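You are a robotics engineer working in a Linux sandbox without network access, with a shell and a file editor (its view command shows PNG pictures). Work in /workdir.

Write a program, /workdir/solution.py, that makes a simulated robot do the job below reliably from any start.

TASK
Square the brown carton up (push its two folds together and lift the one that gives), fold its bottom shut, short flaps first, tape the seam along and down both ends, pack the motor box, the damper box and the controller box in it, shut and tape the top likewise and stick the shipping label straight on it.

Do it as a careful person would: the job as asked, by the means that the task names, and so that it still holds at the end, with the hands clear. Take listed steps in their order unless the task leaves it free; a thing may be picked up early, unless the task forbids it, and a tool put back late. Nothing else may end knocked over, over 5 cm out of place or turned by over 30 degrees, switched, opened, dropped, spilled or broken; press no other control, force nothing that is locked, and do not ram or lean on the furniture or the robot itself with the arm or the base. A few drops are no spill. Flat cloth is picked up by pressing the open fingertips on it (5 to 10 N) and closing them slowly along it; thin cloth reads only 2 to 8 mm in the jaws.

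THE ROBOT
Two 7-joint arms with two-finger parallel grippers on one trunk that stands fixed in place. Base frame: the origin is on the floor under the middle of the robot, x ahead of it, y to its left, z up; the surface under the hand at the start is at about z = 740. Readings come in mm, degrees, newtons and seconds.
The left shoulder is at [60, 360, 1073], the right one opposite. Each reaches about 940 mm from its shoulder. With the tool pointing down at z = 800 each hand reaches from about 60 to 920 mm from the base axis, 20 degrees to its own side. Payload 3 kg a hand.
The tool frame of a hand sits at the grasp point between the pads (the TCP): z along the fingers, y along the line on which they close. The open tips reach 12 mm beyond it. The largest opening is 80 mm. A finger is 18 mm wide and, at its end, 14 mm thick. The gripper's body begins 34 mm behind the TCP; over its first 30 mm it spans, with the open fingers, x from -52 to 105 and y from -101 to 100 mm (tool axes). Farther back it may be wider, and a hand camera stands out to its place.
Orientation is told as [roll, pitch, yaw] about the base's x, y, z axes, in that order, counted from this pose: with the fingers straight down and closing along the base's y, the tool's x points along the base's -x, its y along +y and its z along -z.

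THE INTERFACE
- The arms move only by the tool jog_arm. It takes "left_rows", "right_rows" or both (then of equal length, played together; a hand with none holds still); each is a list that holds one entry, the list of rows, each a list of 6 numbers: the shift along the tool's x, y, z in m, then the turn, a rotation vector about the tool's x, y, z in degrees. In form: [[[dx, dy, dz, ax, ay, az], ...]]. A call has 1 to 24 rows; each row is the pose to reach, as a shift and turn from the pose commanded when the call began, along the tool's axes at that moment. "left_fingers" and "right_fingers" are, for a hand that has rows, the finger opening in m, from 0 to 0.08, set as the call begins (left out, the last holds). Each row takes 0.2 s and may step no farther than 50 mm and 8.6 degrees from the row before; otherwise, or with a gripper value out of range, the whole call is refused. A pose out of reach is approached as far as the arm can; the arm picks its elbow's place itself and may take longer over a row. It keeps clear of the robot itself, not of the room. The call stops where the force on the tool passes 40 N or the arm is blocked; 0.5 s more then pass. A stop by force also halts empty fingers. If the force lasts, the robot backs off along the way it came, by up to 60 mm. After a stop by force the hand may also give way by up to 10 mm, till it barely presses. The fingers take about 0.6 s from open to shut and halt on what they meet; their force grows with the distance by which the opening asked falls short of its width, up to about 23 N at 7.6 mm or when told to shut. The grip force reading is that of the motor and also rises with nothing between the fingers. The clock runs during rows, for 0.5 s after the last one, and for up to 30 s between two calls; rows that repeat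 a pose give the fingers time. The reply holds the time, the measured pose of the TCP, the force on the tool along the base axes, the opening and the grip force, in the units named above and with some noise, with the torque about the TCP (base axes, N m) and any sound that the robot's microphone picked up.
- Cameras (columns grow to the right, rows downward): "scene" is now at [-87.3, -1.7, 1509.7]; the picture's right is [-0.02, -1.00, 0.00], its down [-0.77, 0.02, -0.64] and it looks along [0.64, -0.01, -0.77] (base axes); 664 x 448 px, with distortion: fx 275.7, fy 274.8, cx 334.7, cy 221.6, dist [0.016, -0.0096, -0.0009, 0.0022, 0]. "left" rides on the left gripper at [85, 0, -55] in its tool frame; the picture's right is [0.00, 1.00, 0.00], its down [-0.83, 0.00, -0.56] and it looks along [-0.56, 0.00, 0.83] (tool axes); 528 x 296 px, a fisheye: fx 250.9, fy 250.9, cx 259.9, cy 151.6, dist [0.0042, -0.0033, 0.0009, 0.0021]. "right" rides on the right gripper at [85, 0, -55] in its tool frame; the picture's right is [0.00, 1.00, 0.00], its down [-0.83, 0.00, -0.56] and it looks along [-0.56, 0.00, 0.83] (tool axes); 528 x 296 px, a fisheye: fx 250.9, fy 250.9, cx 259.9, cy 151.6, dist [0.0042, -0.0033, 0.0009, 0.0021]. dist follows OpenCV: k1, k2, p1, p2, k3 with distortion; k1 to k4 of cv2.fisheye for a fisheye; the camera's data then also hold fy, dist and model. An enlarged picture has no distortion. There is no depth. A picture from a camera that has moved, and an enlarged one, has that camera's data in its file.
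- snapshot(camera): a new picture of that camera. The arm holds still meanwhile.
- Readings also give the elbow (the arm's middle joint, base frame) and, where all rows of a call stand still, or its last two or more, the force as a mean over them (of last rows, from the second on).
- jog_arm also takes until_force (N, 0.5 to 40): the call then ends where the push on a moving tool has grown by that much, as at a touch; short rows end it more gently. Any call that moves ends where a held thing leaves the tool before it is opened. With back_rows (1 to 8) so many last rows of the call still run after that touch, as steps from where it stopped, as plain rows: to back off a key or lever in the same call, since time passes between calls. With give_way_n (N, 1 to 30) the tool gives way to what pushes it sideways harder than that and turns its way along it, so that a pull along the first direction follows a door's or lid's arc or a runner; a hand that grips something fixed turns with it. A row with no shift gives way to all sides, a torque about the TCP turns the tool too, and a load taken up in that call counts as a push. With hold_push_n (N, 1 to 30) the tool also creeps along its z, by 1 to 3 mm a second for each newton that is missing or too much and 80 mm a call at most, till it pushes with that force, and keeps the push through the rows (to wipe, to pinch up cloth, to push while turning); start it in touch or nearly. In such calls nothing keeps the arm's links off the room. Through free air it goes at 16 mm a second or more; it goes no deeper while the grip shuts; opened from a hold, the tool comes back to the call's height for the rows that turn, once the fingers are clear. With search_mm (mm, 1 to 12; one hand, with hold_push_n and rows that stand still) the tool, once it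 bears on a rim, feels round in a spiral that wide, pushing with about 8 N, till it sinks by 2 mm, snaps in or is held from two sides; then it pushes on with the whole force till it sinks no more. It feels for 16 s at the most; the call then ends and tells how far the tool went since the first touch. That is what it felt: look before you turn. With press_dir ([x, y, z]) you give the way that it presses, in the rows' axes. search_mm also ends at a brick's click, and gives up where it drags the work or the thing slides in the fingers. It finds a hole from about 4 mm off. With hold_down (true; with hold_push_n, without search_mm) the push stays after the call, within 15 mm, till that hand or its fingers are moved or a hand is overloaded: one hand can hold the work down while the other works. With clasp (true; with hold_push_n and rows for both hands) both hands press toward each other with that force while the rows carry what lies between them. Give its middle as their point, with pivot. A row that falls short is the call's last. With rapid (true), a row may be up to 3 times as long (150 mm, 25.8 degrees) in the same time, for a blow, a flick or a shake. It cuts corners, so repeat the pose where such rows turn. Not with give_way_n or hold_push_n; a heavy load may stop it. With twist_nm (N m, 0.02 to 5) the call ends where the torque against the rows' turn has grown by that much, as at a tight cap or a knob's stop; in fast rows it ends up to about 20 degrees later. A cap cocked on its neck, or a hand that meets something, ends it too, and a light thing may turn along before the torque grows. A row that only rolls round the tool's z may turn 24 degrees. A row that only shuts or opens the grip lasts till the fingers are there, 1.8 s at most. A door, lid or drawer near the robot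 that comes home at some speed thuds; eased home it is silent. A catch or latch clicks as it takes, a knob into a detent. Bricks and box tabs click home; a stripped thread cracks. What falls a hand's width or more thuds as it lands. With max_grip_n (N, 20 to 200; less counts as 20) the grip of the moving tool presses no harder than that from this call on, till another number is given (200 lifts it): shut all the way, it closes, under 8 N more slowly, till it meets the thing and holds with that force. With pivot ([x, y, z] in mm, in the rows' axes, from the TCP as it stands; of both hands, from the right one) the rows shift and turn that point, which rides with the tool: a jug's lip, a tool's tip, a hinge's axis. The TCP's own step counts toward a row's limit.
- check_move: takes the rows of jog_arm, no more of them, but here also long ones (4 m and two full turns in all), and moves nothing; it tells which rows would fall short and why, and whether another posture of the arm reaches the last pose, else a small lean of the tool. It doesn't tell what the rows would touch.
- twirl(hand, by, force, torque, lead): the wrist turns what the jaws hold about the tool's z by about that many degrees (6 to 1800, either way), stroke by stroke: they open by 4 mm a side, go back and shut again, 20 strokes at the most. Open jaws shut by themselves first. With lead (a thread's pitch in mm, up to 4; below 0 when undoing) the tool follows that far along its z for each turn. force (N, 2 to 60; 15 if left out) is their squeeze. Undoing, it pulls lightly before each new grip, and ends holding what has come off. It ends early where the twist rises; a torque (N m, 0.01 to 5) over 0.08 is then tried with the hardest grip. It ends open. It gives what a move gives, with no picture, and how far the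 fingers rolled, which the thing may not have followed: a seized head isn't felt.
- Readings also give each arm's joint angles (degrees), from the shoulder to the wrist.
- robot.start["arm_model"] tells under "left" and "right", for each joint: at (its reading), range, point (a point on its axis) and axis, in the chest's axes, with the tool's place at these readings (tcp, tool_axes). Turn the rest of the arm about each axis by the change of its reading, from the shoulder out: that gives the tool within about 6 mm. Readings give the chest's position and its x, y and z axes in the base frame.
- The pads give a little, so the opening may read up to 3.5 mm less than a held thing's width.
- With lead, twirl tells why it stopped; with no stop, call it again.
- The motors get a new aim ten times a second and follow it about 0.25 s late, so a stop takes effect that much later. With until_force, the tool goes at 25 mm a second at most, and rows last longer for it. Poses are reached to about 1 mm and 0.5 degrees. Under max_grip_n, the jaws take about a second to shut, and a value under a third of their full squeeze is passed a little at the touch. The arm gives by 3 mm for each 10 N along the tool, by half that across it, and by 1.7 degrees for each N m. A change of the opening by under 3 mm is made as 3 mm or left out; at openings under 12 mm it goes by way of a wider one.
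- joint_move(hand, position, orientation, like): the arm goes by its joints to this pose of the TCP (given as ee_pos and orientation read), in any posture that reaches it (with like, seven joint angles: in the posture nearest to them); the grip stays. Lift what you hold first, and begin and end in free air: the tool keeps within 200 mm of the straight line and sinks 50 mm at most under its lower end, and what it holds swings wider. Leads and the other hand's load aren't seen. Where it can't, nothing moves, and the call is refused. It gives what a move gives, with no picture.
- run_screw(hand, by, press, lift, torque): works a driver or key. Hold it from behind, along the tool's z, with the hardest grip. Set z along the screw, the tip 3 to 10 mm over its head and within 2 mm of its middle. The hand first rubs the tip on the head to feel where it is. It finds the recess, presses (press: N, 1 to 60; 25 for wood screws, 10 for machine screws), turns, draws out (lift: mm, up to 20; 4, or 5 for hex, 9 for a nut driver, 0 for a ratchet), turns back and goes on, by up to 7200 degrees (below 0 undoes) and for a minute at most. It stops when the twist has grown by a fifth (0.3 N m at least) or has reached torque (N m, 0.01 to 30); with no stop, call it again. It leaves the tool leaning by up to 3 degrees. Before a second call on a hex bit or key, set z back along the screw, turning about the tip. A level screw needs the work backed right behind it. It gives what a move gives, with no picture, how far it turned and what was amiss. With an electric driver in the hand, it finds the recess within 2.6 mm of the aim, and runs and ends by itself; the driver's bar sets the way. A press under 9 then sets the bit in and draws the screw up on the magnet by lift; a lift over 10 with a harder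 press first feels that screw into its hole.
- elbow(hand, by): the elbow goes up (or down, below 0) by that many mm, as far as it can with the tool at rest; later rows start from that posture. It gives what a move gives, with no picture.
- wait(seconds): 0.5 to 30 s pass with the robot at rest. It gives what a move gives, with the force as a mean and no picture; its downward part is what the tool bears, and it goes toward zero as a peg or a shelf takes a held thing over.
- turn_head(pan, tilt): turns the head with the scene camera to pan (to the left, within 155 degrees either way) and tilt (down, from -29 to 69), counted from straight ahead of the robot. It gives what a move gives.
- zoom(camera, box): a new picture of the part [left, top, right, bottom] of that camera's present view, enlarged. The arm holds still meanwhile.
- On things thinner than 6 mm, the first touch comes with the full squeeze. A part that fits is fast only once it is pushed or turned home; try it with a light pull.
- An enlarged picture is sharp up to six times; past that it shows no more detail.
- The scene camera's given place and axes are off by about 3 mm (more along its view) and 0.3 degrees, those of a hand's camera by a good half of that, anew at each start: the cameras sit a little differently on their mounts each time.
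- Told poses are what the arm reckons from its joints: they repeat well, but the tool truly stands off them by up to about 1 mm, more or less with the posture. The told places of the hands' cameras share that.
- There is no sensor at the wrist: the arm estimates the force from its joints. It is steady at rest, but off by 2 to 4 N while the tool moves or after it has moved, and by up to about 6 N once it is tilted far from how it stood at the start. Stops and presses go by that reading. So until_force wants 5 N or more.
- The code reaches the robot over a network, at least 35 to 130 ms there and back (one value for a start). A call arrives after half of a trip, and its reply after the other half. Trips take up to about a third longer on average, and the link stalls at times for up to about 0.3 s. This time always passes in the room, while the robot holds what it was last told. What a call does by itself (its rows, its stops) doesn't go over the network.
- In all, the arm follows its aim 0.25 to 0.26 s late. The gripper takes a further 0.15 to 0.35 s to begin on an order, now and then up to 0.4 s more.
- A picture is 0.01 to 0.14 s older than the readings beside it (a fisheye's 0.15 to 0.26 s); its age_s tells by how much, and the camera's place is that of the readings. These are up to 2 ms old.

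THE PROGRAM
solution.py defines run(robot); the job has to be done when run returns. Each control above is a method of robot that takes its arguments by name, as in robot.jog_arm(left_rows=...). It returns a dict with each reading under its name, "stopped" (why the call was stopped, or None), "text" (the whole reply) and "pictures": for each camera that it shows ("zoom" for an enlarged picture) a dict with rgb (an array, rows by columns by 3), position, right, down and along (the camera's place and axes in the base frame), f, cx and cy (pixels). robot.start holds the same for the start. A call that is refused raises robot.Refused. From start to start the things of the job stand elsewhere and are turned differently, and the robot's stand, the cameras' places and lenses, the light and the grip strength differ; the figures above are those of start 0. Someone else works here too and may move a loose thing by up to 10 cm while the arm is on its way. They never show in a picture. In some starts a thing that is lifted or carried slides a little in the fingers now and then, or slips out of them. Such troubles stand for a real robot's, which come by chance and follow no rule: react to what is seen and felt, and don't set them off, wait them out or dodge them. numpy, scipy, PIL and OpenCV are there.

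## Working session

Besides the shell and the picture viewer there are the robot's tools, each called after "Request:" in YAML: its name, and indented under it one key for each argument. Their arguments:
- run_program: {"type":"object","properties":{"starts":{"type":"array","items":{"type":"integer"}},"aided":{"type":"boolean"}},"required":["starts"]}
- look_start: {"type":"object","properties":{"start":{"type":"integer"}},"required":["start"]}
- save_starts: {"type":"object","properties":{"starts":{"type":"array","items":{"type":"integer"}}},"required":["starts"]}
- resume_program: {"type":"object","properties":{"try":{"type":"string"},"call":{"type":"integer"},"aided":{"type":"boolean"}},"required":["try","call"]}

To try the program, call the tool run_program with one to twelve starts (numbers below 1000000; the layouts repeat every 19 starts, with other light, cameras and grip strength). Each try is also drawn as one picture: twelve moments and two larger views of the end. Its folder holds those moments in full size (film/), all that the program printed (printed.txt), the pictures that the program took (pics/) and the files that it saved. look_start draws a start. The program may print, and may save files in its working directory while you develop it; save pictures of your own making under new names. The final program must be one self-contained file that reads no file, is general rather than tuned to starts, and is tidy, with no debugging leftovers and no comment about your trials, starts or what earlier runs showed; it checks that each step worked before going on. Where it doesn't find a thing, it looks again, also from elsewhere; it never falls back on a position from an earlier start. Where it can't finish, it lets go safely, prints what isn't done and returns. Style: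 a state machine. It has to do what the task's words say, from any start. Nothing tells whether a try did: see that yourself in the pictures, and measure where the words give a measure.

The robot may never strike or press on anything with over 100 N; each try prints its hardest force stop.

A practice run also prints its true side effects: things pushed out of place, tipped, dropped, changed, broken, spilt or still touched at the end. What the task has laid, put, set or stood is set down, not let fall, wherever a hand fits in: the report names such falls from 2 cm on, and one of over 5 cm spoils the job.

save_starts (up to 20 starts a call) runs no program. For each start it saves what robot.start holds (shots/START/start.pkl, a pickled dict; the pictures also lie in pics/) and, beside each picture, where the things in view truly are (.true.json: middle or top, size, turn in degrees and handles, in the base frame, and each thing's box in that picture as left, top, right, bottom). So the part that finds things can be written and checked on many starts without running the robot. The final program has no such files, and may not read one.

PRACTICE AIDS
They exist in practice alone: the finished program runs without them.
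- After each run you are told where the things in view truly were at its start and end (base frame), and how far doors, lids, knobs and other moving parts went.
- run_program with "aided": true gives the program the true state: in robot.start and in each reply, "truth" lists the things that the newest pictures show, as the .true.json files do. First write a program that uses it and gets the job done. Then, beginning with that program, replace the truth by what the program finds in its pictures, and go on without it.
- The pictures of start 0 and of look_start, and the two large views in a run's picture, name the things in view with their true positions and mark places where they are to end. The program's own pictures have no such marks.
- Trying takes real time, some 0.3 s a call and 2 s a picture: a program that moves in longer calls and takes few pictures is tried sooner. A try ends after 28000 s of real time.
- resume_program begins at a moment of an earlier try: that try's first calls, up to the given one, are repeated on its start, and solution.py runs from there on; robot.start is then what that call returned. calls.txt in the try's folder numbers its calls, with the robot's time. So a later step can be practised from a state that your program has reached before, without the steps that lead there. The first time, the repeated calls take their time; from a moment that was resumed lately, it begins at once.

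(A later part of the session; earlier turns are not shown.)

```bash
cd /workdir && cat src/f_plans.py
```

```text
# ---------------------------------------------------------------- choosing places

@dataclass
class Plan:
    """The telling poses of a piece of work, and the shapes that the carton takes in it."""
    moves: list
    shapes: list = field(default_factory=list)
    opening: float = 80
    margin: float = 25

    def points(self):
        return np.vstack([hand_points(pose, self.opening) for _, pose in self.moves]
                         + [shape.points() for shape in self.shapes])

    def rating(self, things, to_beat=-np.inf):
        """Above 0 the work can be done; at 40 the joints are at ease and the margin is kept."""
        rating = 40 * min(1, clearance(self.points(), things) / self.margin)
        for hand, pose in self.moves:
            if rating <= to_beat:
                break
            joints, marks = postures(hand, pose)
            if not len(marks):
                return -100
            wrist_room = clearance(wrist_points(hand, pose, joints[marks.argmax()]), things) - WRIST_RADIUS
            rating = min(rating, marks.max(), wrist_room)
        return rating


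def choose(options, plan_of, things, cost=lambda option: 0):
    """The option whose rating less its cost is highest, and that rating."""
    best, best_rating, best_score = None, -np.inf, -np.inf
    for option in sorted(options, key=cost):
        if 40 - cost(option) <= best_score:
            break
        rating = plan_of(option).rating(things, best_score + cost(option))
        if rating - cost(option) > best_score:
            best, best_rating, best_score = option, rating, rating - cost(option)
    return best, best_rating


def squaring_plan(carton):
    square = replace(carton, shear=85)
    moves = ([("right", raising_pose(carton, shear, push)) for shear, push in ((2, -14), (45, 0), (135, 0))]
             + [("left", backing_pose(carton, shear, 10)) for shear in (2, 90)]
             + [("left", lifting_pose(square, back)) for back in (0, 50)])
    return Plan(moves, [replace(carton, shear=shear) for shear in (2, 90, 115, 138)])


def folding_plan(site):
    cartons = replace(site, stance=BOTTOM_UP), replace(site, stance=UPRIGHT)
    moves = [(hand, short_flap_pose(carton, hand, *key))
             for carton in cartons for hand in HANDS for key in ((0, 100, 15, 20), (100, 52, 25))]
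    return Plan(moves + [("left", pinching_pose(carton, 50)) for carton in cartons], list(cartons))


def rolled_site(site, stance):
    return replace(site, stance=stance, yaw=min(site.yaw, 8))


def packing_carton(site):
    return replace(rolled_site(site, UPRIGHT), left=-40, right=-40)


def working_plan(site):
    """Taping, turning over and packing, which all happen at one place."""
    first, second = replace(site, stance=BOTTOM_UP), replace(site, stance=UPRIGHT)
    on_end, opened = rolled_site(site, ON_END), replace(rolled_site(site, UPRIGHT), left=-80, right=-80)
    moves = []
    for carton in (second, first):
        moves += [("right", taping_pose(carton, *key)) for key in
                  ((-160, -20, 45), (-130, -48, 70), (-120, 8, 50), (150, 35), (135, -50))]
        moves += [("left", pose) for pose in
                  (seam_holding_pose(carton, 0), side_holding_pose(carton, 0), pinching_pose(carton, 50))]
    for hand in HANDS:
        moves += [(hand, clasping_pose(carton, hand, roll, *key)) for key in ((0, 10), (20, 50))
                  for carton, roll in ((first, 0), (rolled_site(site, BOTTOM_UP), 90), (on_end, 0), (on_end, 90))]
        moves += [(hand, long_flap_pose(first, hand, 86)), (hand, long_flap_pose(opened, hand, -62)),
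                  (hand, spreading_pose(opened, hand, 80, 55))]
    moves += [("left", pinching_pose(replace(first, yaw=-45), 50))]
    return Plan(moves, [opened, on_end] + [replace(first, yaw=yaw) for yaw in (site.yaw, -10, -35, -60)])


def choose_sites(carton, bench, things):
    """Where to square the carton, where to tape it, and how to turn it for its short flaps."""
    options = [Carton(x, y, yaw, BOTTOM_UP) for x in np.arange(bench.front + 145, 680, 20)
               for y in range(-280, -60, 20) for yaw in range(10, 36, 5)]
    taping, taping_rating = choose(options, working_plan, things, lambda site: 0.02 * (site.y + 280))
    folding, folding_rating = choose([replace(taping, yaw=yaw) for yaw in (-35, -45, -55, -65, -75)],
                                     folding_plan, things, lambda site: -0.1 * site.yaw)
    options = [replace(carton, x=x, y=y, yaw=yaw) for x in np.arange(bench.front + 100, 680, 20)
               for y in range(-320, 20, 20) for yaw in (-105, -95, -85, -75)]
    squaring, squaring_rating = choose(
        options + [carton], squaring_plan, things,
        lambda site: 0.02 * (site.y + 320) + 0.02 * site.offset(carton) + 0.2 * abs(site.yaw - carton.yaw)
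        + 8 * (site is not carton))
    if min(taping_rating, folding_rating, squaring_rating) < -20:
        raise Trouble("there is no room to work on the table")
    return squaring, folding, taping


def sliding_way(carton, site, things):
    """The flat carton's way to a site: straight, or by a bend that keeps it clearer of things."""
    def way(bend):
        return [start.toward(end, share) for start, end in ((carton, bend), (bend, site))
                for share in (0.25, 0.5, 0.75, 1)]

    halfway = carton.toward(site, 0.5)
    bends = [halfway] + [halfway.moved(length * heading(side)) for length in (30, 60) for side in (180, -135, -90, 135)]
    return [carton] + max(map(way, bends), key=lambda places: min(15, clearance(sweep(places), things)))


def choose_pressing(hand, way, things, spots):
    """Where on the flat carton a hand best presses to slide it, and how it is turned; and a rating."""
    def plan(option):
        return Plan([(hand, pressing_pose(carton, *option)) for carton in way], opening=0, margin=20)

    return choose(list(product(spots, range(0, 360, 30))), plan, things, lambda option: 5 * spots.index(option[0]))


def choose_tipping(carton, site, things):
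    def plan(option):
        return Plan([("left", pose) for pose in tipping_way(carton, *option, site)[1:5]], opening=0, margin=40)

    options = product(product((0, -40, -80), (0, 30, 60)), (0, 20, 40))
    option, _ = choose(options, plan, things, lambda option: 0.1 * np.hypot(*option[0]) + 0.1 * option[1])
    return tipping_way(carton, *option, site)


def taking_plan(hand, box, hold):
    poses = [shifted(box_grip(box, *hold), lift * Z) for lift in (0, 45, 90)]
    return Plan([(hand, pose) for pose in poses], opening=jaw_opening(box), margin=12)


def choose_taking(hand, box, things):
    """A hand's best hold on a box, by its middle if that will do: the box turned to suit, the hold and a rating."""
    options = [(turned, hold) for turned in box.quarter_turns() if turned.width < 72
               for hold in [(0, 0, 10), (0, turned.length / 2 - 14, 7)]
               + [(lean, 14 - turned.length / 2, 7) for lean in (0, 25, 45)]]
    (turned, hold), rating = choose(
        options, lambda option: taking_plan(hand, *option), things,
        lambda option: 0.1 * option[1][0] + 8 * bool(option[1][1]) + 12 * (option[0].width > option[0].length))
    return turned, hold, rating


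def carrying_way(hand, box, spot, hold, things):
    """A hand's way with a box from over one place to over another, high enough for what lies between."""
    grip = box_grip(box, *hold)
    for lift in (70, 110, 200, 280):
        start, end = shifted(grip, lift * Z), shifted(box_grip(spot, *hold), lift * Z)
        way = [start] + swinging(hand, start, end, grip)
        hands = [hand_points(between(a, b, share)) for a, b in zip(way, way[1:]) for share in (0, 0.5)]
        boxes = [box.toward(spot, share).points() + lift * Z for share in np.linspace(0, 1, 13)]
        if clearance(np.vstack(hands + boxes), things) > 10:
            break
    return way


def bump(pose, opening, things):
    """A post at the place where a hand that was stopped most likely met something."""
    x, y, z = min(hand_points(pose, opening), key=lambda point: clearance(point[None], things))
    return Block(x, y, 0, 10, 10, z - TABLE + 10)


def jaw_opening(box):
    return min(80, box.width + 22)


def packing_grip(name, box, carton, things):
    """The right hand's best hold on a box that is to be packed: the box turned to suit, and a rating."""
    def plan(turned):
        pose = box_grip(turned, *BERTHS[name].hold)
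        poses = [pose, shifted(pose, 95 * Z)] + packing_way(name, turned, carton)[:4]
        return Plan([("right", pose) for pose in poses], opening=jaw_opening(box), margin=12)

    return choose(box.lengthwise(), plan, things + [carton])


def raking_plan(hand, hold, start, goal):
    poses = [raking_pose(start, *hold, 4, back) for back in (60, 30, 0)]
    poses += [raking_pose(start.toward(goal, share), *hold) for share in (0.5, 1)]
    return Plan([(hand, pose) for pose in poses], opening=0, margin=10)


def choose_raking(box, room, bench, things, least):
    """A short push that frees a box for the jaws or gets it out of some room, or None.

    A push is told by the hand, its hold and the box before and after.
    """
    def merit(place):
        taking = max(choose_taking(hand, place, things)[2] for hand in HANDS)
        return min(28, taking) + np.clip(place.distance(room), 0, 16) / 2

    gap, present = min(0, clearance(box.points(), things)), merit(box)
    pushes = [(start, start.moved(way * start.e)) for way in range(30, 160, 15) for start in box.quarter_turns()]
    pushes = [(merit(goal), start, goal) for start, goal in pushes if bench.holds(goal) and all(
        clearance(start.toward(goal, share).points(), things) > gap + 8 * share for share in (0.3, 0.6, 1))]
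    for _, start, goal in sorted((push for push in pushes if push[0] > present + 2), key=lambda push: -push[0]):
        corner = start.width / 2 - 10
        holds = list(product((0, 15, 30, 42), (0, 10, -10, corner, -corner), (0, 22, -22)))
        holds += [(0, 0, twist) for twist in (45, 90, 135, 180, -45, -90, -135)]
        option, rating = choose(product(HANDS, holds), lambda option: raking_plan(*option, start, goal), things,
                                lambda option: np.abs(option[1]) @ (0.1, 0.4, 0) + 6 * bool(option[1][2]))
        if rating > least:
            return *option, start, goal
    return None


def choose_aside(carton, box, room, bench, things):
    """The nearest place to which the open carton can be slid so that a hand gets at a box; or None."""
    plans = [taking_plan(hand, *choose_taking(hand, box, things)[:2]) for hand in HANDS]
    raking = choose_raking(box, room, bench, things, 10)
    if raking:
        plans.append(replace(raking_plan(*raking), shapes=[raking[-1]]))
    plans = [plan for plan in plans if plan.rating(things) > 10]
    shifts = range(-120, 121, 30)
    places = [replace(carton.moved(shift), yaw=yaw) for shift in product(shifts, shifts) for yaw in (-60, -25, 8)]
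    for place in sorted(places, key=lambda place: place.offset(carton) + abs(place.yaw - carton.yaw)):
        way = [carton.toward(place, share) for share in (0, 0.33, 0.67, 1)]
        sliding = Plan([("left", pinching_pose(step, back)) for step in way for back in (0, 50)], way[1:], 44, 15)
        if (bench.holds(place.part(0, 0, LONG - 60, SHORT - 60, 0))
                and any(clearance(plan.points(), [place]) > 15 and plan.rating([place], 10) > 10 for plan in plans)
                and sliding.rating(things + [box], 16) > 16):
            return place
    return None


def choose_pinch(label, things):
    def plan(pinch):
        keys = (40, 3), (90, 20), (48, 150)
        return Plan([("right", peeling_pose(label, pinch, *key)) for key in keys], opening=36, margin=15)

    options = [Pinch(pitch, *way) for pitch in (45, 52, 60) for way in ((1, 0), (-1, 0), (-1, 30))]
    pinch, rating = choose(options, plan, things, lambda pinch: 0.8 * (pinch.pitch - 45) + 0.5 * pinch.slew)
    if rating < -10:
        raise Trouble("the hand cannot get at the label")
    return pinch
```

```bash
cd /workdir && sed -n 1,470p src/h_job.py
```

```text
# ---------------------------------------------------------------- the job

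STEPS = ["square the carton", "fold the bottom shut", "tape the bottom", "turn the carton upright",
         *[f"pack the {name}" for name in BOX_SIZES], "fold the top shut", "tape the top", "stick the label on"]
TRIES = 12


class Job:
    """The state machine. Each state is a method that ends with a look at the work; what is seen picks the next."""

    def __init__(self, robot):
        self.robot = robot
        self.arms = Arms(robot)
        self.eyes = Eyes(robot, self.arms)
        self.bench = None
        self.carton = Carton(0, 0, -95, LYING, 2)
        self.outcome = None
        self.things, self.bumps, self.views = {}, [], []
        self.squaring_site = self.folding_site = self.taping_site = self.gun_home = None
        self.ways_back = {}
        self.tries, self.jammed, self.gun_away = 0, False, False
        self.done = set()

    def run(self, state):
        visits = Counter()
        while state and visits[state, len(self.done)] < TRIES:
            visits[state, len(self.done)] += 1
            self.tries = visits[state, len(self.done)]
            try:
                state()
                state = self.next_state()
            except Exception as trouble:
                print(f"{state.__name__}: {trouble}")
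                if isinstance(trouble, Slip):
                    self.ways_back = {}
                self.let_go()
                state = self.next_state() if isinstance(trouble, Moved) else self.survey
        self.let_go()
        missing = [step for step in STEPS if step not in self.done]
        print("Not done: " + ", ".join(missing) if missing else "All done.")

    def next_state(self):
        carton = self.carton
        if self.gun_away:
            return self.return_gun
        if "tape the top" in self.done:
            if "stick the label on" in self.done:
                return None
            return self.rub_label if see_label(self.views, carton) else self.lay_label
        if self.boxes_in(self.needed_room()):
            return self.clear_table
        if carton.stance == LYING:
            if abs(carton.shear - 90) < 14:
                self.done.add("square the carton")
                return self.stand_carton
            return self.square if self.can_square() else self.slide_carton
        if carton.stance == UPRIGHT:
            self.done.add("turn the carton upright")
            if self.loose_boxes():
                return self.spread_flaps if max(carton.left, carton.right) > -28 else self.pack
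        elif "tape the bottom" in self.done:
            return self.roll_over
        if min(carton.near, carton.far) < 60:
            if self.jammed or max(carton.left, carton.right) > 7:
                return self.spread_flaps if self.stands_at(self.taping_site) else self.turn_for_long_flaps
            if min(carton.left, carton.right) < -22:
                return self.raise_flaps
            return self.fold_short_flaps if self.stands_at(self.folding_site) else self.turn_for_short_flaps
        if min(carton.left, carton.right) < 32:
            return self.fold_long_flaps if self.stands_at(self.taping_site) else self.turn_for_long_flaps
        self.done.add("fold the top shut" if carton.stance == UPRIGHT else "fold the bottom shut")
        return self.tape

    def stands_at(self, site):
        return self.carton.offset(site) < 18 and abs(self.carton.yaw - site.yaw) < 5

    def can_square(self):
        things = self.obstacles(*BOX_SIZES)
        return squaring_plan(self.carton).rating(things) > min(20, squaring_plan(self.squaring_site).rating(things) - 8)

    def loose_boxes(self):
        return [name for name in BOX_SIZES if f"pack the {name}" not in self.done]

    def boxes_in(self, room):
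        return [name for name in BOX_SIZES if name in self.things and self.things[name].distance(room) < 12]

    def needed_room(self):
        return self.squaring_room() if self.carton.stance == LYING else self.working_room()

    def working_room(self):
        """The room near the table that taping, turning over and packing will take."""
        points = np.vstack([working_plan(self.taping_site).points(), hand_points(gun_grip(self.gun_home), 50)])
        return points[points[:, 2] < TABLE + 70]

    def squaring_room(self):
        """The room near the table that sliding the flat carton, squaring it and standing it up will take."""
        carton = self.carton
        site = carton if carton.shear > 20 or self.can_square() else self.squaring_site
        standing = replace(site, stance=BOTTOM_UP, shear=90)
        points = [standing.toward(self.folding_site, share).points() for share in (0, 0.5, 1)]
        points += [carton.toward(site, share).points() for share in (0, 0.33, 0.67)]
        if "square the carton" in self.done or abs(carton.shear - 90) < 14:
            points += [hand_points(lifting_pose(carton, back)) for back in (0, 50)]
        else:
            points.append(squaring_plan(site).points())
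        points = np.vstack(points)
        return points[points[:, 2] < TABLE + 70]

    def obstacles(self, *without):
        return [self.bench, *self.bumps] + [thing for name, thing in self.things.items() if name not in without]

    # ------------------------------------------------------------ getting there and away

    def safe_height(self):
        top = max(carton.blocks()[0].height for carton in self.shapes()[:2])
        return TABLE + max(260, top + 90)

    def overheads(self, hand, pose):
        """Poses at a safe height over another, drawn in towards the shoulder more and more."""
        high = shifted(pose, Z * max(0, self.safe_height() - hand_points(pose)[:, 2].min()))
        inward = heading(bearing(SHOULDER[hand] - pose[0]))
        options = [shifted(high, inward * way) for way in range(0, 260, 25)]
        return [option for option in options
                if Plan([(hand, option)], margin=80).rating([self.bench], 10) > 10] or options

    def approach(self, hand, pose, then=None):
        self.arms.travel(hand, self.overheads(hand, pose)[::2], then or pose)

    def innermost_first(self, point):
        """The order in which the hands can take up places on either side of a point."""
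        return sorted(HANDS, key=lambda hand: SIDE[hand] * (self.arms.aim[hand][0] - point)[1])

    def approach_both(self, pose_of, first, then):
        for hand in self.innermost_first(self.carton.at()):
            self.approach(hand, pose_of(self.carton, hand, *first), pose_of(self.carton, hand, *then))

    def rise(self, *hands):
        """Lift hands out of the work."""
        ways = {}
        for hand in hands:
            pose, top = self.arms.aim[hand], self.overheads(hand, self.arms.aim[hand])[0]
            ways[hand] = [shifted(pose, Z * (top[0] - pose[0])[2] * 0.6), top]
        self.arms.glide(**ways)

    def put_back(self, hand):
        if hand in self.ways_back:
            self.ways_back[hand]()
            del self.ways_back[hand]

    def withdraw(self, hand):
        point, axes = self.arms.aim[hand]
        if point[2] < self.safe_height() - 1:
            self.arms.grip(hand, self.arms.width(hand) + 20)
            if axes[2, 2] > -0.7:
                self.arms.shift(hand, -50 * axes[:, 2], step=15)
            self.rise(hand)

    def let_go(self):
        """Put back what is held, open the hands and take them to rest. A hindered hand tries again after the other."""
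        for last_try, hand in product((False, True), ("right", "left")):
            for step in (self.put_back, self.withdraw, self.arms.rest):
                try:
                    step(hand)
                except (Trouble, self.robot.Refused) as trouble:
                    print(f"letting go: {trouble}")
                    if last_try or isinstance(trouble, Slip):
                        self.ways_back.pop(hand, None)
                    if not last_try:
                        break

    # ------------------------------------------------------------ looking

    def view(self, hand, point, distance, azimuths, pulls=(0, 60, 120)):
        """Bring a hand's camera over a point, as near to the first of some sides as suits the arm."""
        def pose(azimuth, pull, sink):
            inward = heading(bearing(SHOULDER[hand] - point))
            return viewing_pose(point + pull * inward, distance - sink, azimuth)

        (azimuth, pull, sink), _ = choose(
            list(product(azimuths, pulls, (0, 60))), lambda option: Plan([(hand, pose(*option))]), [self.bench],
            lambda option: 0.25 * abs(option[0] - azimuths[0]) + 0.2 * (option[1] + option[2]))
        self.arms.travel(hand, [pose(azimuth + SIDE[hand] * more, pull, sink) for more in (0, 15, 30)])

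    def overviews(self):
        """Views of the table: the scene camera's and, as long as more are wanted, the hands'."""
        self.arms.rest(*HANDS)
        yield self.eyes.overview()
        for hand, ahead, across in (("left", 200, 180), ("right", 250, 600), ("right", 200, 300)):
            point = np.array([self.bench.front + ahead, self.bench.left - across, TABLE])
            self.view(hand, point, 520, [SIDE[hand] * side for side in (100, 130, 160)])
            picture = self.eyes.close_up(hand, point, 420)
            self.arms.rest(hand)
            yield picture

    def look_round(self):
        """Find the carton and the loose things, wherever they are. What has stayed put is known better already."""
        wanted = [CARTON, GUN, LABEL] + self.loose_boxes()
        for picture in self.overviews():
            self.bench = self.bench or see_bench(picture)
            for name in list(wanted):
                try:
                    if name == CARTON:
                        self.carton, self.outcome = spot_carton(picture, self.bench, self.shapes()), None
                    else:
                        seen = spot(name, picture, self.bench)
                        if name not in self.things or seen.offset(self.things[name]) > 15:
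                            self.things[name] = seen
                    wanted.remove(name)
                except Lost:
                    pass
            if not wanted:
                break
        if self.carton.stance == UPRIGHT:
            wanted += self.boxes_in(self.carton.spread(grid(range(-80, 81, 20), (-40, 0, 40), (10,))))
        self.things = {name: thing for name, thing in self.things.items() if name not in wanted}
        if CARTON in wanted or wanted and self.taping_site is None:
            raise Lost("not to be found: " + ", ".join(wanted))

    def found(self, name):
        if name not in self.things:
            raise Lost(f"the {name} is not to be found")
        return self.things[name]

    def shapes(self):
        """What the carton may be like: as the work in hand is to leave it, or as it was last seen."""
        shapes = [self.outcome, self.carton] if self.outcome else [self.carton]
        if self.carton.stance == LYING:
            shapes += [replace(self.carton, shear=shear) for shear in (2, 25, 45, 65, 88) if shear != self.carton.shear]
        return shapes

    def look_at_carton(self):
        """Measure the carton with both hand cameras."""
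        outline = self.shapes()[0].blocks()[0]
        middle = outline.at(up=outline.height / 2)
        for hand in self.innermost_first(middle):
            self.view(hand, middle, 440, [SIDE[hand] * side for side in (100, 115, 130, 145, 85)])
        self.views = [self.eyes.close_up(hand, middle, 240) for hand in HANDS]
        self.carton, self.outcome = see_carton(self.views, self.shapes()), None

    def look_down_at(self, hand, name, pose):
        """Measure a thing from above the pose that is to take it."""
        hover = shifted(pose, 150 * Z)
        self.approach(hand, hover, pose)
        self.arms.move(hand, hover, grip=80)
        expected = self.things[name]
        picture = self.eyes.close_up(hand, expected.at(up=40), 190 if name == GUN else 110)
        self.things[name] = seen = see(name, picture, expected)
        if seen.offset(expected) > 20 or abs(seen.yaw - expected.yaw) > 15:
            raise Moved(f"the {name} has moved")
        return seen

    # ------------------------------------------------------------ boxes

    def reach_for(self, name, hand, pose, opening):
        """Go the last of the way to a box warily. A place where the hand is stopped is avoided from then on."""
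        try:
            self.arms.move(hand, pose, step=8, mode=WARY)
        except Trouble:
            self.bumps.append(bump(self.arms.aim[hand], opening, self.obstacles(name) + [self.carton]))
            raise

    def take_box(self, hand, name, box, hold):
        self.things[name] = box
        box = self.look_down_at(hand, name, box_grip(box, *hold))
        grip = box_grip(box, *hold)
        self.arms.move(hand, shifted(grip, 40 * Z), grip=jaw_opening(box))
        self.reach_for(name, hand, grip, jaw_opening(box))
        if not -11 < self.arms.grip(hand, 0) - box.width < 7:
            raise Trouble(f"the {name} is not in the hand")
        return grip

    def release_box(self, hand, box):
        self.arms.grip(hand, box.width + 13)
        self.arms.shift(hand, 20 * Z, step=8)
        self.bumps = []

    def park(self, names, room):
        """Move one of some boxes, or else one that hems them in, out of the room that is needed now."""
        span = range(-100, 101, 25)
        near = np.vstack([self.things[name].spread(grid(span, span, (0,))) for name in names])
        neighbours = [name for name in self.boxes_in(near) if name not in names]
        for least, (boxes, kept_free) in product((16, 4), ((names, room), (neighbours, np.vstack([room, near])))):
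            if (any(self.carry_off(name, kept_free, least) for name in boxes)
                    or any(self.nudge(name, kept_free, least) for name in boxes)
                    or any(self.slide_aside(name, kept_free) for name in boxes)):
                return
        raise Trouble("a box is hemmed in")

    def carry_off(self, name, room, least):
        """Carry a box out of some room, if that can be done; best to where it is handy later."""
        things = self.obstacles(name) + [self.carton]
        ways = [(hand, *choose_taking(hand, self.things[name], things)) for hand in ("right", "left")]
        ways = sorted((way for way in ways if way[3] > least), key=lambda way: -min(25, way[3]))
        later = np.vstack([room, self.working_room()])
        demands = (later, 25, 42, True), (later, 16, 30, True), (later, 16, 30, False), (room, 10, 30, False)
        for demand, (hand, box, hold, _) in product(demands, ways):
            spot = self.free_spot(name, hand, box, hold, *demand)
            if spot:
                self.carry(name, hand, box, hold, spot)
                return True
        return False

    def free_spot(self, name, hand, box, hold, room, least, apart, handy):
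        bench, things = self.bench, self.obstacles(name) + [self.carton]
        packing = packing_carton(self.taping_site), self.obstacles(name)
        working_room = self.working_room()
        others = [self.things[other] for other in BOX_SIZES if other in self.things and other != name]
        spots = [replace(box, x=x, y=y, yaw=yaw) for x in bench.front + np.arange(40, 420, 15)
                 for y in bench.left - np.arange(30, 880, 15) for yaw in range(-135, 181, 45)
                 if hand == "right" or y > -150]
        spots.sort(key=lambda spot: spot.offset(box) + 0.2 * abs(wrap(spot.yaw - box.yaw)))
        for spot in spots:
            outline = spot.points()
            if not (bench.holds(spot) and spot.distance(room) > 6 + min(least, 16)
                    and clearance(outline, others) > apart and clearance(outline, things) > 14):
                continue
            then_standing = [self.folding_site] if spot.distance(working_room) < 12 else []
            if (taking_plan(hand, spot, hold).rating(things + then_standing, least) > least
                    and (not handy or packing_grip(name, spot, *packing)[1] > 22)
                    and Plan([(hand, pose) for pose in carrying_way(hand, box, spot, hold, things)]).rating([], 0) > 0):
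                return spot
        return None

    def carry(self, name, hand, box, hold, spot):
        self.arms.rest(OTHER[hand])
        grip = self.take_box(hand, name, box, hold)
        spot = self.things[name].toward(spot, 1)
        way = carrying_way(hand, self.things[name], spot, hold, self.obstacles(name) + [self.carton])
        goal = box_grip(spot, *hold)
        self.ways_back[hand] = lambda: self.arms.move(hand, way[0], grip, step=15)
        self.arms.move(hand, *way, shifted(goal, 20 * Z), step=25)
        self.ways_back = {}
        self.arms.lower(hand, goal)
        self.release_box(hand, spot)
        self.things[name] = spot
        self.rise(hand)

    def nudge(self, name, room, least):
        """Push a box that cannot be carried off away from what hems it in, if that can be done."""
        arms = self.arms
        raking = choose_raking(self.things[name], room, self.bench, self.obstacles(name) + [self.carton], least)
        if raking is None:
            return False
        hand, hold, start, goal = raking
        arms.rest(OTHER[hand])
        error = self.look_down_at(hand, name, raking_pose(start, *hold)).at() - start.at()
        start, goal = start.moved(error), goal.moved(error)
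        arms.move(hand, raking_pose(start, *hold, 4, 60), grip=0)
        self.reach_for(name, hand, raking_pose(start, *hold, 4), 0)
        self.reach_for(name, hand, raking_pose(goal, *hold), 0)
        arms.move(hand, raking_pose(goal, *hold, 5), raking_pose(goal, *hold, 5, 40), step=10)
        self.things[name] = replace(self.things[name], x=goal.x, y=goal.y)
        self.rise(hand)
        self.look_down_at(hand, name, raking_pose(goal, *hold))
        return True

    def slide_aside(self, name, room):
        """Slide the carton away from a box that it hems in, if it has a flap to take it by."""
        carton = self.carton
        if carton.stance not in (BOTTOM_UP, UPRIGHT) or carton.left > 10:
            return False
        place = choose_aside(carton, self.things[name], room, self.bench, self.obstacles(name))
        if place is None or place.offset(carton) + abs(place.yaw - carton.yaw) < 20:
            return False
        self.turn_carton(place)
        return True

    # ------------------------------------------------------------ states

    def survey(self):
        """Find everything anew. The first time, true the scene camera by the hands' and share out the table."""
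        self.look_round()
        rough = self.carton
        self.look_at_carton()
        if self.taping_site is None:
            self.eyes.scene_error += np.clip(rough.at(SHORT / 2) - self.carton.at(SHORT / 2), -20, 20)
            carton, self.bench, self.things = self.carton, None, {}
            self.look_round()
            self.carton, self.gun_home = carton, self.things[GUN]
            self.squaring_site, self.folding_site, self.taping_site = choose_sites(
                carton, self.bench, self.obstacles(*BOX_SIZES))

    def clear_table(self):
        room = self.needed_room()
        self.park(self.boxes_in(room), room)
        if not self.boxes_in(room):
            self.look_at_carton()

    def slide_carton(self):
        """Bring the flat carton to where both hands can get at its folds; one hand only if the other cannot reach."""
        arms, carton, site, things = self.arms, self.carton, self.squaring_site, self.obstacles()
        way = [carton.toward(site, share) for share in (0, 0.33, 0.67, 1)]
        holds = {"left": choose_pressing("left", way, things, [(-75, -25), (-40, -40), (-60, -90), (0, -90)]),
                 "right": choose_pressing("right", way, things, [(215, -25), (185, 25)])}
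        if min(rating for _, rating in holds.values()) < 8:
            way = [carton.moved(share * (site.at(SHORT / 2) - carton.at(SHORT / 2))) for share in (0, 0.4, 0.8)]
            holds = {"right": choose_pressing("right", way, things, [(75, -25), (120, -25)])}
            arms.rest("left")

        def pressing(*keys):
            return {hand: [pressing_pose(place, *hold, up) for place, up in keys] for hand, (hold, _) in holds.items()}

        for hand in self.innermost_first(carton.at(SHORT / 2)):
            if hand in holds:
                self.approach(hand, *pressing((carton, 0))[hand])
        arms.glide(**pressing((carton, 80), (carton, 12)), grip=0)
        arms.glide(**pressing((carton, -5)), step=4)
        self.outcome = way[-1]
        arms.glide(**pressing(*[(place, -5) for place in way[1:]]), step=7, swing=2)
        arms.glide(**pressing((way[-1], 15)), step=6)
        self.rise(*holds)
        self.look_at_carton()

    def square(self):
        """Push the two folds together, lift the one that gives and swing it past square."""
        arms, carton, start = self.arms, self.carton, self.carton.shear

        def raising(*keys):
            return [raising_pose(carton, *key) for key in keys]

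        poses = {"left": backing_pose(carton, start, 10), "right": raising_pose(carton, start, -14)}
        for hand in self.innermost_first(carton.at(SHORT / 2)):
            self.approach(hand, poses[hand])
        arms.glide(left=[backing_pose(carton, start, 10, up) for up in (100, 25)],
                   right=raising((start, -14, 100), (start, -14, 25)), grip=80)
        arms.glide(left=[backing_pose(carton, start, 10)], right=raising((start, -14)), step=5, mode=WARY)
        arms.move("left", backing_pose(carton, start), step=5)
        if start < 8:
            self.break_folds()
        else:
            arms.move("right", *raising((start, -14, -4), (start, 2, -4)), step=5)
        keys = [(shear, 120 / shear) for shear in (20, 32, 45, 60, 70, 76) if shear > (start if start > 8 else 40)]
        if keys:
            arms.glide(left=[backing_pose(carton, shear) for shear, _ in keys], right=raising(*keys), step=7)
        arms.press("right", 22, *[arms.aim["right"]] * 20)
        self.outcome = replace(carton, shear=85)
        arms.move("left", *[backing_pose(carton, *key) for key in ((90, 12, 20), (90, 60, 110), (45, 190, 260))])
        for force, shears in ((22, (max(start, 76), 84, 92, 100)), (10, (100, 105, 110, 115, 120, 125))):
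            poses = raising(*[(shear,) for shear in shears])
            arms.press("right", force, *[shifted(pose, arms.aim["right"][0] - poses[0][0]) for pose in poses], step=7)
        arms.move("right", *raising((135,)), step=4)
        self.robot.wait(seconds=8)
        arms.move("right", *raising((120, 0, 4), (105, 0, 6), (90, -3, 8), (80, -8, 25)), step=8)
        self.rise("right")
        self.look_at_carton()

    def break_folds(self):
        """Squeeze the flat carton and lift its right fold; the push eases if the walls part."""
        arms, carton = self.arms, self.carton

        def push(*keys, step):
            arms.move("right", *[raising_pose(carton, *key) for key in keys], step=step)
            return arms.force("right") @ carton.e

        for up in (0, -1.5, 1.5):
            if push((2, -14, up), (2, 22, up), step=4) > 12:
                if push((6, 22, up), (10, 19, up), (15, 15), (20, 11), (30, 8), step=6) < 16:
                    return
                push((15, 15), (2, 15, up), step=8)
            push((2, -14, up), step=6)
        raise Trouble("neither fold gives")

    def stand_carton(self):
        """Lift the squared carton by a flap and stand it bottom up."""
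        arms, carton, site = self.arms, self.carton, self.folding_site
        way = choose_tipping(carton, site, self.obstacles())
        arms.rest("right")
        self.approach("left", lifting_pose(carton, 60), lifting_pose(carton))
```

```bash
cd /workdir && cat src/c_things.py; cat dev/sweeps.py; cat tmp/r138.py
```

```text
# ---------------------------------------------------------------- things

@dataclass(frozen=True)
class Thing:
    """Something on the table. Its own axes are e, along its yaw, and n, to the left of that."""
    x: float
    y: float
    yaw: float

    @property
    def e(self):
        return heading(self.yaw)

    @property
    def n(self):
        return heading(self.yaw + 90)

    def at(self, along=0, across=0, up=0):
        return np.array([self.x, self.y, TABLE + up]) + along * self.e + across * self.n

    def spread(self, points):
        """Points given in the thing's own axes, in the base frame."""
        return self.at() + points @ np.array([self.e, self.n, Z])

    def part(self, along, across, *size):
        return Block(*self.at(along, across)[:2], self.yaw, *size)

    def moved(self, shift):
        return replace(self, x=self.x + shift[0], y=self.y + shift[1])

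    def guises(self):
        return [self]

    def offset(self, other):
        return np.hypot(self.x - other.x, self.y - other.y)

    def toward(self, other, share):
        return replace(self, x=self.x + (other.x - self.x) * share, y=self.y + (other.y - self.y) * share,
                       yaw=self.yaw + (other.yaw - self.yaw) * share)


@dataclass(frozen=True)
class Block(Thing):
    length: float
    width: float
    height: float
    base: float = 0

    def solids(self):
        return [self.spread(grid((-self.length / 2, self.length / 2), (-self.width / 2, self.width / 2),
                                 (self.base, self.base + self.height)))]

    def blocks(self):
        return [self]

    def guises(self):
        """The block as it is and, unless that looks much the same, fallen over about its longer side."""
        shorter = "width" if self.width <= self.length else "length"
        fallen = replace(self, height=getattr(self, shorter), **{shorter: self.height})
        return [self, fallen] if abs(fallen.height - self.height) > 8 else [self]

    def quarter_turns(self):
        """The same block, told with its axes in each of the four directions."""
        sizes = [(self.length, self.width), (self.width, self.length)] * 2
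        return [replace(self, yaw=wrap(self.yaw + 90 * turns), length=length, width=width)
                for turns, (length, width) in enumerate(sizes)]

    def lengthwise(self):
        """Those of its quarter turns in which e lies along its longer side."""
        return [turned for turned in self.quarter_turns() if turned.width <= turned.length]

    def points(self):
        """Points all over its footprint, on the table and at the height to which it is lifted."""
        shares = np.linspace(-0.5, 0.5, 5)
        return self.spread(grid(shares * self.length, shares * self.width, (0, 75)))

    def distance(self, points):
        """How near some points come to it or to its mirror image under its base. A gap in height counts double."""
        local = (points - self.at(up=self.base)) @ np.array([self.e, self.n, Z]).T
        outside = (np.abs(local) - (self.length / 2, self.width / 2, self.height)) * (1, 1, 2)
        return (np.linalg.norm(np.maximum(outside, 0), axis=1) + np.minimum(outside.max(1), 0)).min()


@dataclass(frozen=True)
class Gun(Thing):
    """The tape gun; e runs from the handle to the roller. It lies on its plate, unless its hub is to one side."""
    hub_side: int = 0

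    def guises(self):
        return [replace(self, hub_side=side) for side in (0, 1, -1) if side * self.hub_side >= 0]

    def solids(self):
        """Its red parts: the handle and, unless that is turned away from the robot, the hub of the roll."""
        parts = [grid((-152, -26), (-29, -7), (12, 46))]
        if self.hub_side >= 0:
            parts.append(np.array([36 * X + 10 * Y + 55 * Z + 38 * heading(angle) for angle in range(0, 360, 20)]))
        if self.hub_side:
            axes = turn(Y, -21 if self.hub_side > 0 else -6) @ turn(X, -90 * self.hub_side)
            parts = [(part - 29 * Z) @ axes.T + 47 * Z for part in parts]
        return [self.spread(part) for part in parts]

    def blocks(self):
        return [self.part(-89, -18, 126, 24, 48), self.part(36, 10, 106, 106, 58),
                self.part(110, -30, 90, 66, 58)]


@dataclass(frozen=True)
class Label(Thing):
    """The shipping label on its feeder; e points to the end that stands free."""
    up: float = 75

    def solids(self):
        return [self.spread(grid((-57, 57), (-38, 38), (self.up,)))]

    def blocks(self):
        return [self.part(-26, 0, 118, 120, 75), self.part(0, 0, 114, 76, 11, 65)]


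LYING, BOTTOM_UP, ON_END, UPRIGHT = "lying", "bottom up", "on end", "upright"
LONG, SHORT, CARD, FLAP = 220.0, 150.5, 3.5, 75.0
LONG_HINGE, SHORT_HINGE = 51.3, 47.5


@dataclass(frozen=True)
class Carton(Thing):
    """The carton. Lying, x and y are the middle of the wall it lies on; else those of its outline.

    shear is the angle between its walls; the flap angles are those of the upper flaps, left,
    right, near and far, counted inward from straight up.
    """
    stance: str
    shear: float = 90
    left: float = 0
    right: float = 0
    near: float = 0
    far: float = 0
    sealed: bool = False

    @property
    def rim(self):
        """Height of the upper long flaps' hinges."""
        return 2 * LONG_HINGE + (FLAP if self.stance == BOTTOM_UP else 1)

    @property
    def outline(self):
        """Length along e and height of the carton with one end shut and the other open."""
        size = LONG + 2 * CARD, 2 * LONG_HINGE + 1 + FLAP
        return size[::-1] if self.stance == ON_END else size

    def solids(self):
        """The corners of its walls and flaps."""
        slant = heading(self.shear) * SHORT / 2
        lower = 90 if self.stance == UPRIGHT else 0
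        panels = []
        for middle, along, size, hinge, upper in (
                (slant, -X, LONG, LONG_HINGE, self.left), (-slant, X, LONG, LONG_HINGE, self.right),
                (-X * LONG / 2, -unit(slant), SHORT, SHORT_HINGE, self.near),
                (X * LONG / 2, unit(slant), SHORT, SHORT_HINGE, self.far)):
            out = np.cross(along, Z)
            middle = middle + out * CARD / 2
            panels.append(middle + grid((-.5, .5), (-.5, .5), (-1, 1)) @ [along * size, out * CARD, Z * hinge])
            for end, angle in ((Z, upper), (-Z, lower)):
                axes = [along * (size - 3), (out * cos(angle) + end * sin(angle)) * CARD,
                        (end * cos(angle) - out * sin(angle)) * FLAP]
                panels.append(middle + end * hinge + grid((-.5, .5), (-.5, .5), (0, 1)) @ axes)
        panels = np.array(panels)
        if self.stance == LYING:
            panels = (panels + slant + CARD * Y) @ [X, Z, -Y]
        elif self.stance == ON_END:
            panels = panels @ [-Z, Y, X] + (FLAP / 2 - 0.5, 0, LONG / 2 + CARD)
        else:
            panels = panels + Z * (self.rim - LONG_HINGE)
        return list(self.spread(panels))

    def points(self):
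        """Points all over its walls and flaps."""
        weights = np.array([np.kron(np.kron([a, 1 - a], [.5, .5]), [b, 1 - b])
                            for a in np.linspace(0, 1, 7) for b in (0, .5, 1)])
        return np.vstack(weights @ np.array(self.solids()))

    def blocks(self):
        corners = (np.vstack(self.solids()) - self.at()) @ np.array([self.e, self.n, Z]).T
        low, high = corners.min(0), corners.max(0)
        return [self.part(*(low + high)[:2] / 2, *(high - low)[:2], high[2])]


BOX_SIZES = {"motor box": (56, 56, 50), "damper box": (70, 45, 35), "controller box": (90, 52, 30)}

# What stands round the free part of the table, from its front left corner: the next work place,
# the outgoing parcel and two spare rolls of tape.
NEIGHBOURS = [(300, 210, 600, 400, 45), (560, -135, 170, 170, 70), (510, -885, 108, 108, 48), (600, -785, 108, 108, 48)]


@dataclass(frozen=True)
class Bench:
    """The free part of the table: its front and left edges, and the foot of the leaflet at its back."""
    front: float
    left: float
    leaflet: Block

    def holds(self, box):
        x, y, _ = box.points().T
        return x.min() > self.front + 10 and y.min() > self.left - 895 and y.max() < self.left

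    def blocks(self):
        slope = [self.leaflet.part(100 + 0.64 * (height - 54), 0, 200, self.leaflet.width, height)
                 for height in range(54, 271, 54)]
        columns = [Block(*SHOULDER[hand][:2], 0, 230, 230, 600) for hand in HANDS]
        neighbours = [Block(self.front + ahead, self.left + across, 0, *size) for ahead, across, *size in NEIGHBOURS]
        return slope + columns + neighbours


HAND_BODY = np.vstack([
    grid((-20, 20), np.linspace(-101, 101, 15), (-34, -52)),
    grid((-30, 30), np.linspace(-98, 98, 9), (-70, -100)),
    grid((-52,), (-13, 13), (-45, -85)),
    grid((0,), (-90, 90), (-130, -155)),
    [(x, y, z) for y in (-14, 14) for x, z in ((50, -58), (75, -58), (95, -45), (110, -65), (88, -80))],
    [(52 * cos(a), 52 * sin(a), z) for a in range(0, 360, 45) for z in (-110, -160, -210, -260)]])


def hand_points(pose, opening=80):
    half = opening / 2
    fingers = np.vstack([grid((-9, 9), (-half - 14, -half, half, half + 14), (12, 0)),
                         grid((-10, 10), (-half - 24, half + 24), (-20,))])
    return pose[0] + np.vstack([HAND_BODY, fingers]) @ pose[1].T


def sweep(places):
    return np.vstack([place.points() for place in places])


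def clearance(points, things):
    return min((block.distance(points) for thing in things for block in thing.blocks()), default=999)
import warnings; warnings.simplefilter('ignore')
import sys; sys.path.insert(0,'/workdir/dev'); a=sys.argv[:]; sys.argv=['x','0','0']
import mc; from all import *
def dense(way): return [p.toward(q,s) for p,q in zip(way,way[1:]) for s in np.linspace(0,1,7)]
def one(n,seed):
    rng=np.random.default_rng([n,seed]); D=mc.LAY[n] if n<19 else mc.mixed(np.random.default_rng(n))
    jit=lambda t:replace(t.moved(rng.normal(0,2.5,2)),yaw=t.yaw+rng.normal(0,1.5)); b=D['bench']
    bench=replace(b,front=b.front+rng.normal(0,2),left=b.left+rng.normal(0,3)); c=jit(D['carton']); obs=[bench,jit(D['things'][GUN]),jit(D['things'][LABEL])]
    sq,fo,ta=choose_sites(c,bench,obs); cl=lambda w:round(clearance(sweep(dense(w)),obs))
    w=sliding_way(c,sq,obs); lying=replace(sq,shear=88)
    way=tipping_way(lying,(0,0),0,fo); way=choose_tipping(lying,fo,obs)
    p0,R0=lifting_pose(lying); loc=(lying.points()-p0)@R0
    tip=[round(min(clearance(q[0]+loc@q[1].T,obs) for q in [between(u,v,s) for s in np.linspace(0,1,7)])) for u,v in zip(way,way[1:])]
    up=replace(rolled_site(ta,UPRIGHT),left=0,right=0)
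    out=dict(start=cl([c,c]),straight=cl([c,sq]),way=cl(w),tip=min(tip),turn=cl([fo,ta]),turn2=cl([up,replace(fo,stance=UPRIGHT),replace(ta,stance=UPRIGHT)]))
    print(n,seed,'bend',round(w[4].offset(c.toward(sq,.5))),'len',round(sq.offset(c)),'minx',round(sweep(w)[:,0].min()-bench.front),out,tip,'!!' if min(v for k,v in out.items() if k!='straight')<8 else '',flush=True)
for seed in range(int(a[1]),int(a[1])+int(a[2])):
    for n in ([int(x) for x in a[3:]] or range(19)): one(n,seed)
import sys,json,glob; sys.path.insert(0,'.')
import solution as S
from solution import *
from PIL import Image
D='runs/112_start138/pics/'
def load(n):
    j=json.load(open(D+n+'_zoom.json')); j['rgb']=np.array(Image.open(D+n+'_zoom.png').convert('RGB')); return j
def b(t): return type(t).__name__[0]+'('+' '.join(f'{v:.1f}' if isinstance(v,float) else (b(v) if isinstance(v,Thing) else str(v)) for v in t.__dict__.values())+')'
v=View(load('003')); bench=see_bench(v); c0=Carton(0,0,-95,LYING,2)
rough=spot_carton(v,bench,[c0]); vl,vr=View(load('007')),View(load('008')); c=see_carton([vl,vr],[rough]); err=np.clip(rough.at(SHORT/2)-c.at(SHORT/2),-20,20)
v2=View(load('012'),v.table_tint); v2.origin-=err; bench=see_bench(v2)
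things={n:spot(n,v2,bench) for n in [GUN,LABEL,*BOX_SIZES]}
print(b(bench),b(c),err,{n:b(t) for n,t in things.items()})
obs=[bench,things[GUN],things[LABEL]]
sq,fo,ta=choose_sites(c,bench,obs); print(b(sq),b(fo),b(ta))
print('site',squaring_plan(sq).rating(obs),'start',squaring_plan(c).rating(obs))
cc=sq
for a,bb in (('062','063'),('076','077'),('090','091'),('129','130')):
    cc=see_carton([View(load(a),vl.table_tint),View(load(bb),vr.table_tint)],[cc]); p=squaring_plan(cc)
    print(b(cc),p.rating(obs),[round(clearance(p.points(),[o])) for o in obs],[round(postures(h,po)[1].max()) for h,po in p.moves])
p=squaring_plan(sq); print([round(clearance(p.points(),[o])) for o in obs],[round(postures(h,po)[1].max()) for h,po in p.moves])
import pickle; pickle.dump((bench,c,things,sq,cc),open('tmp/s138.pkl','wb'))
```

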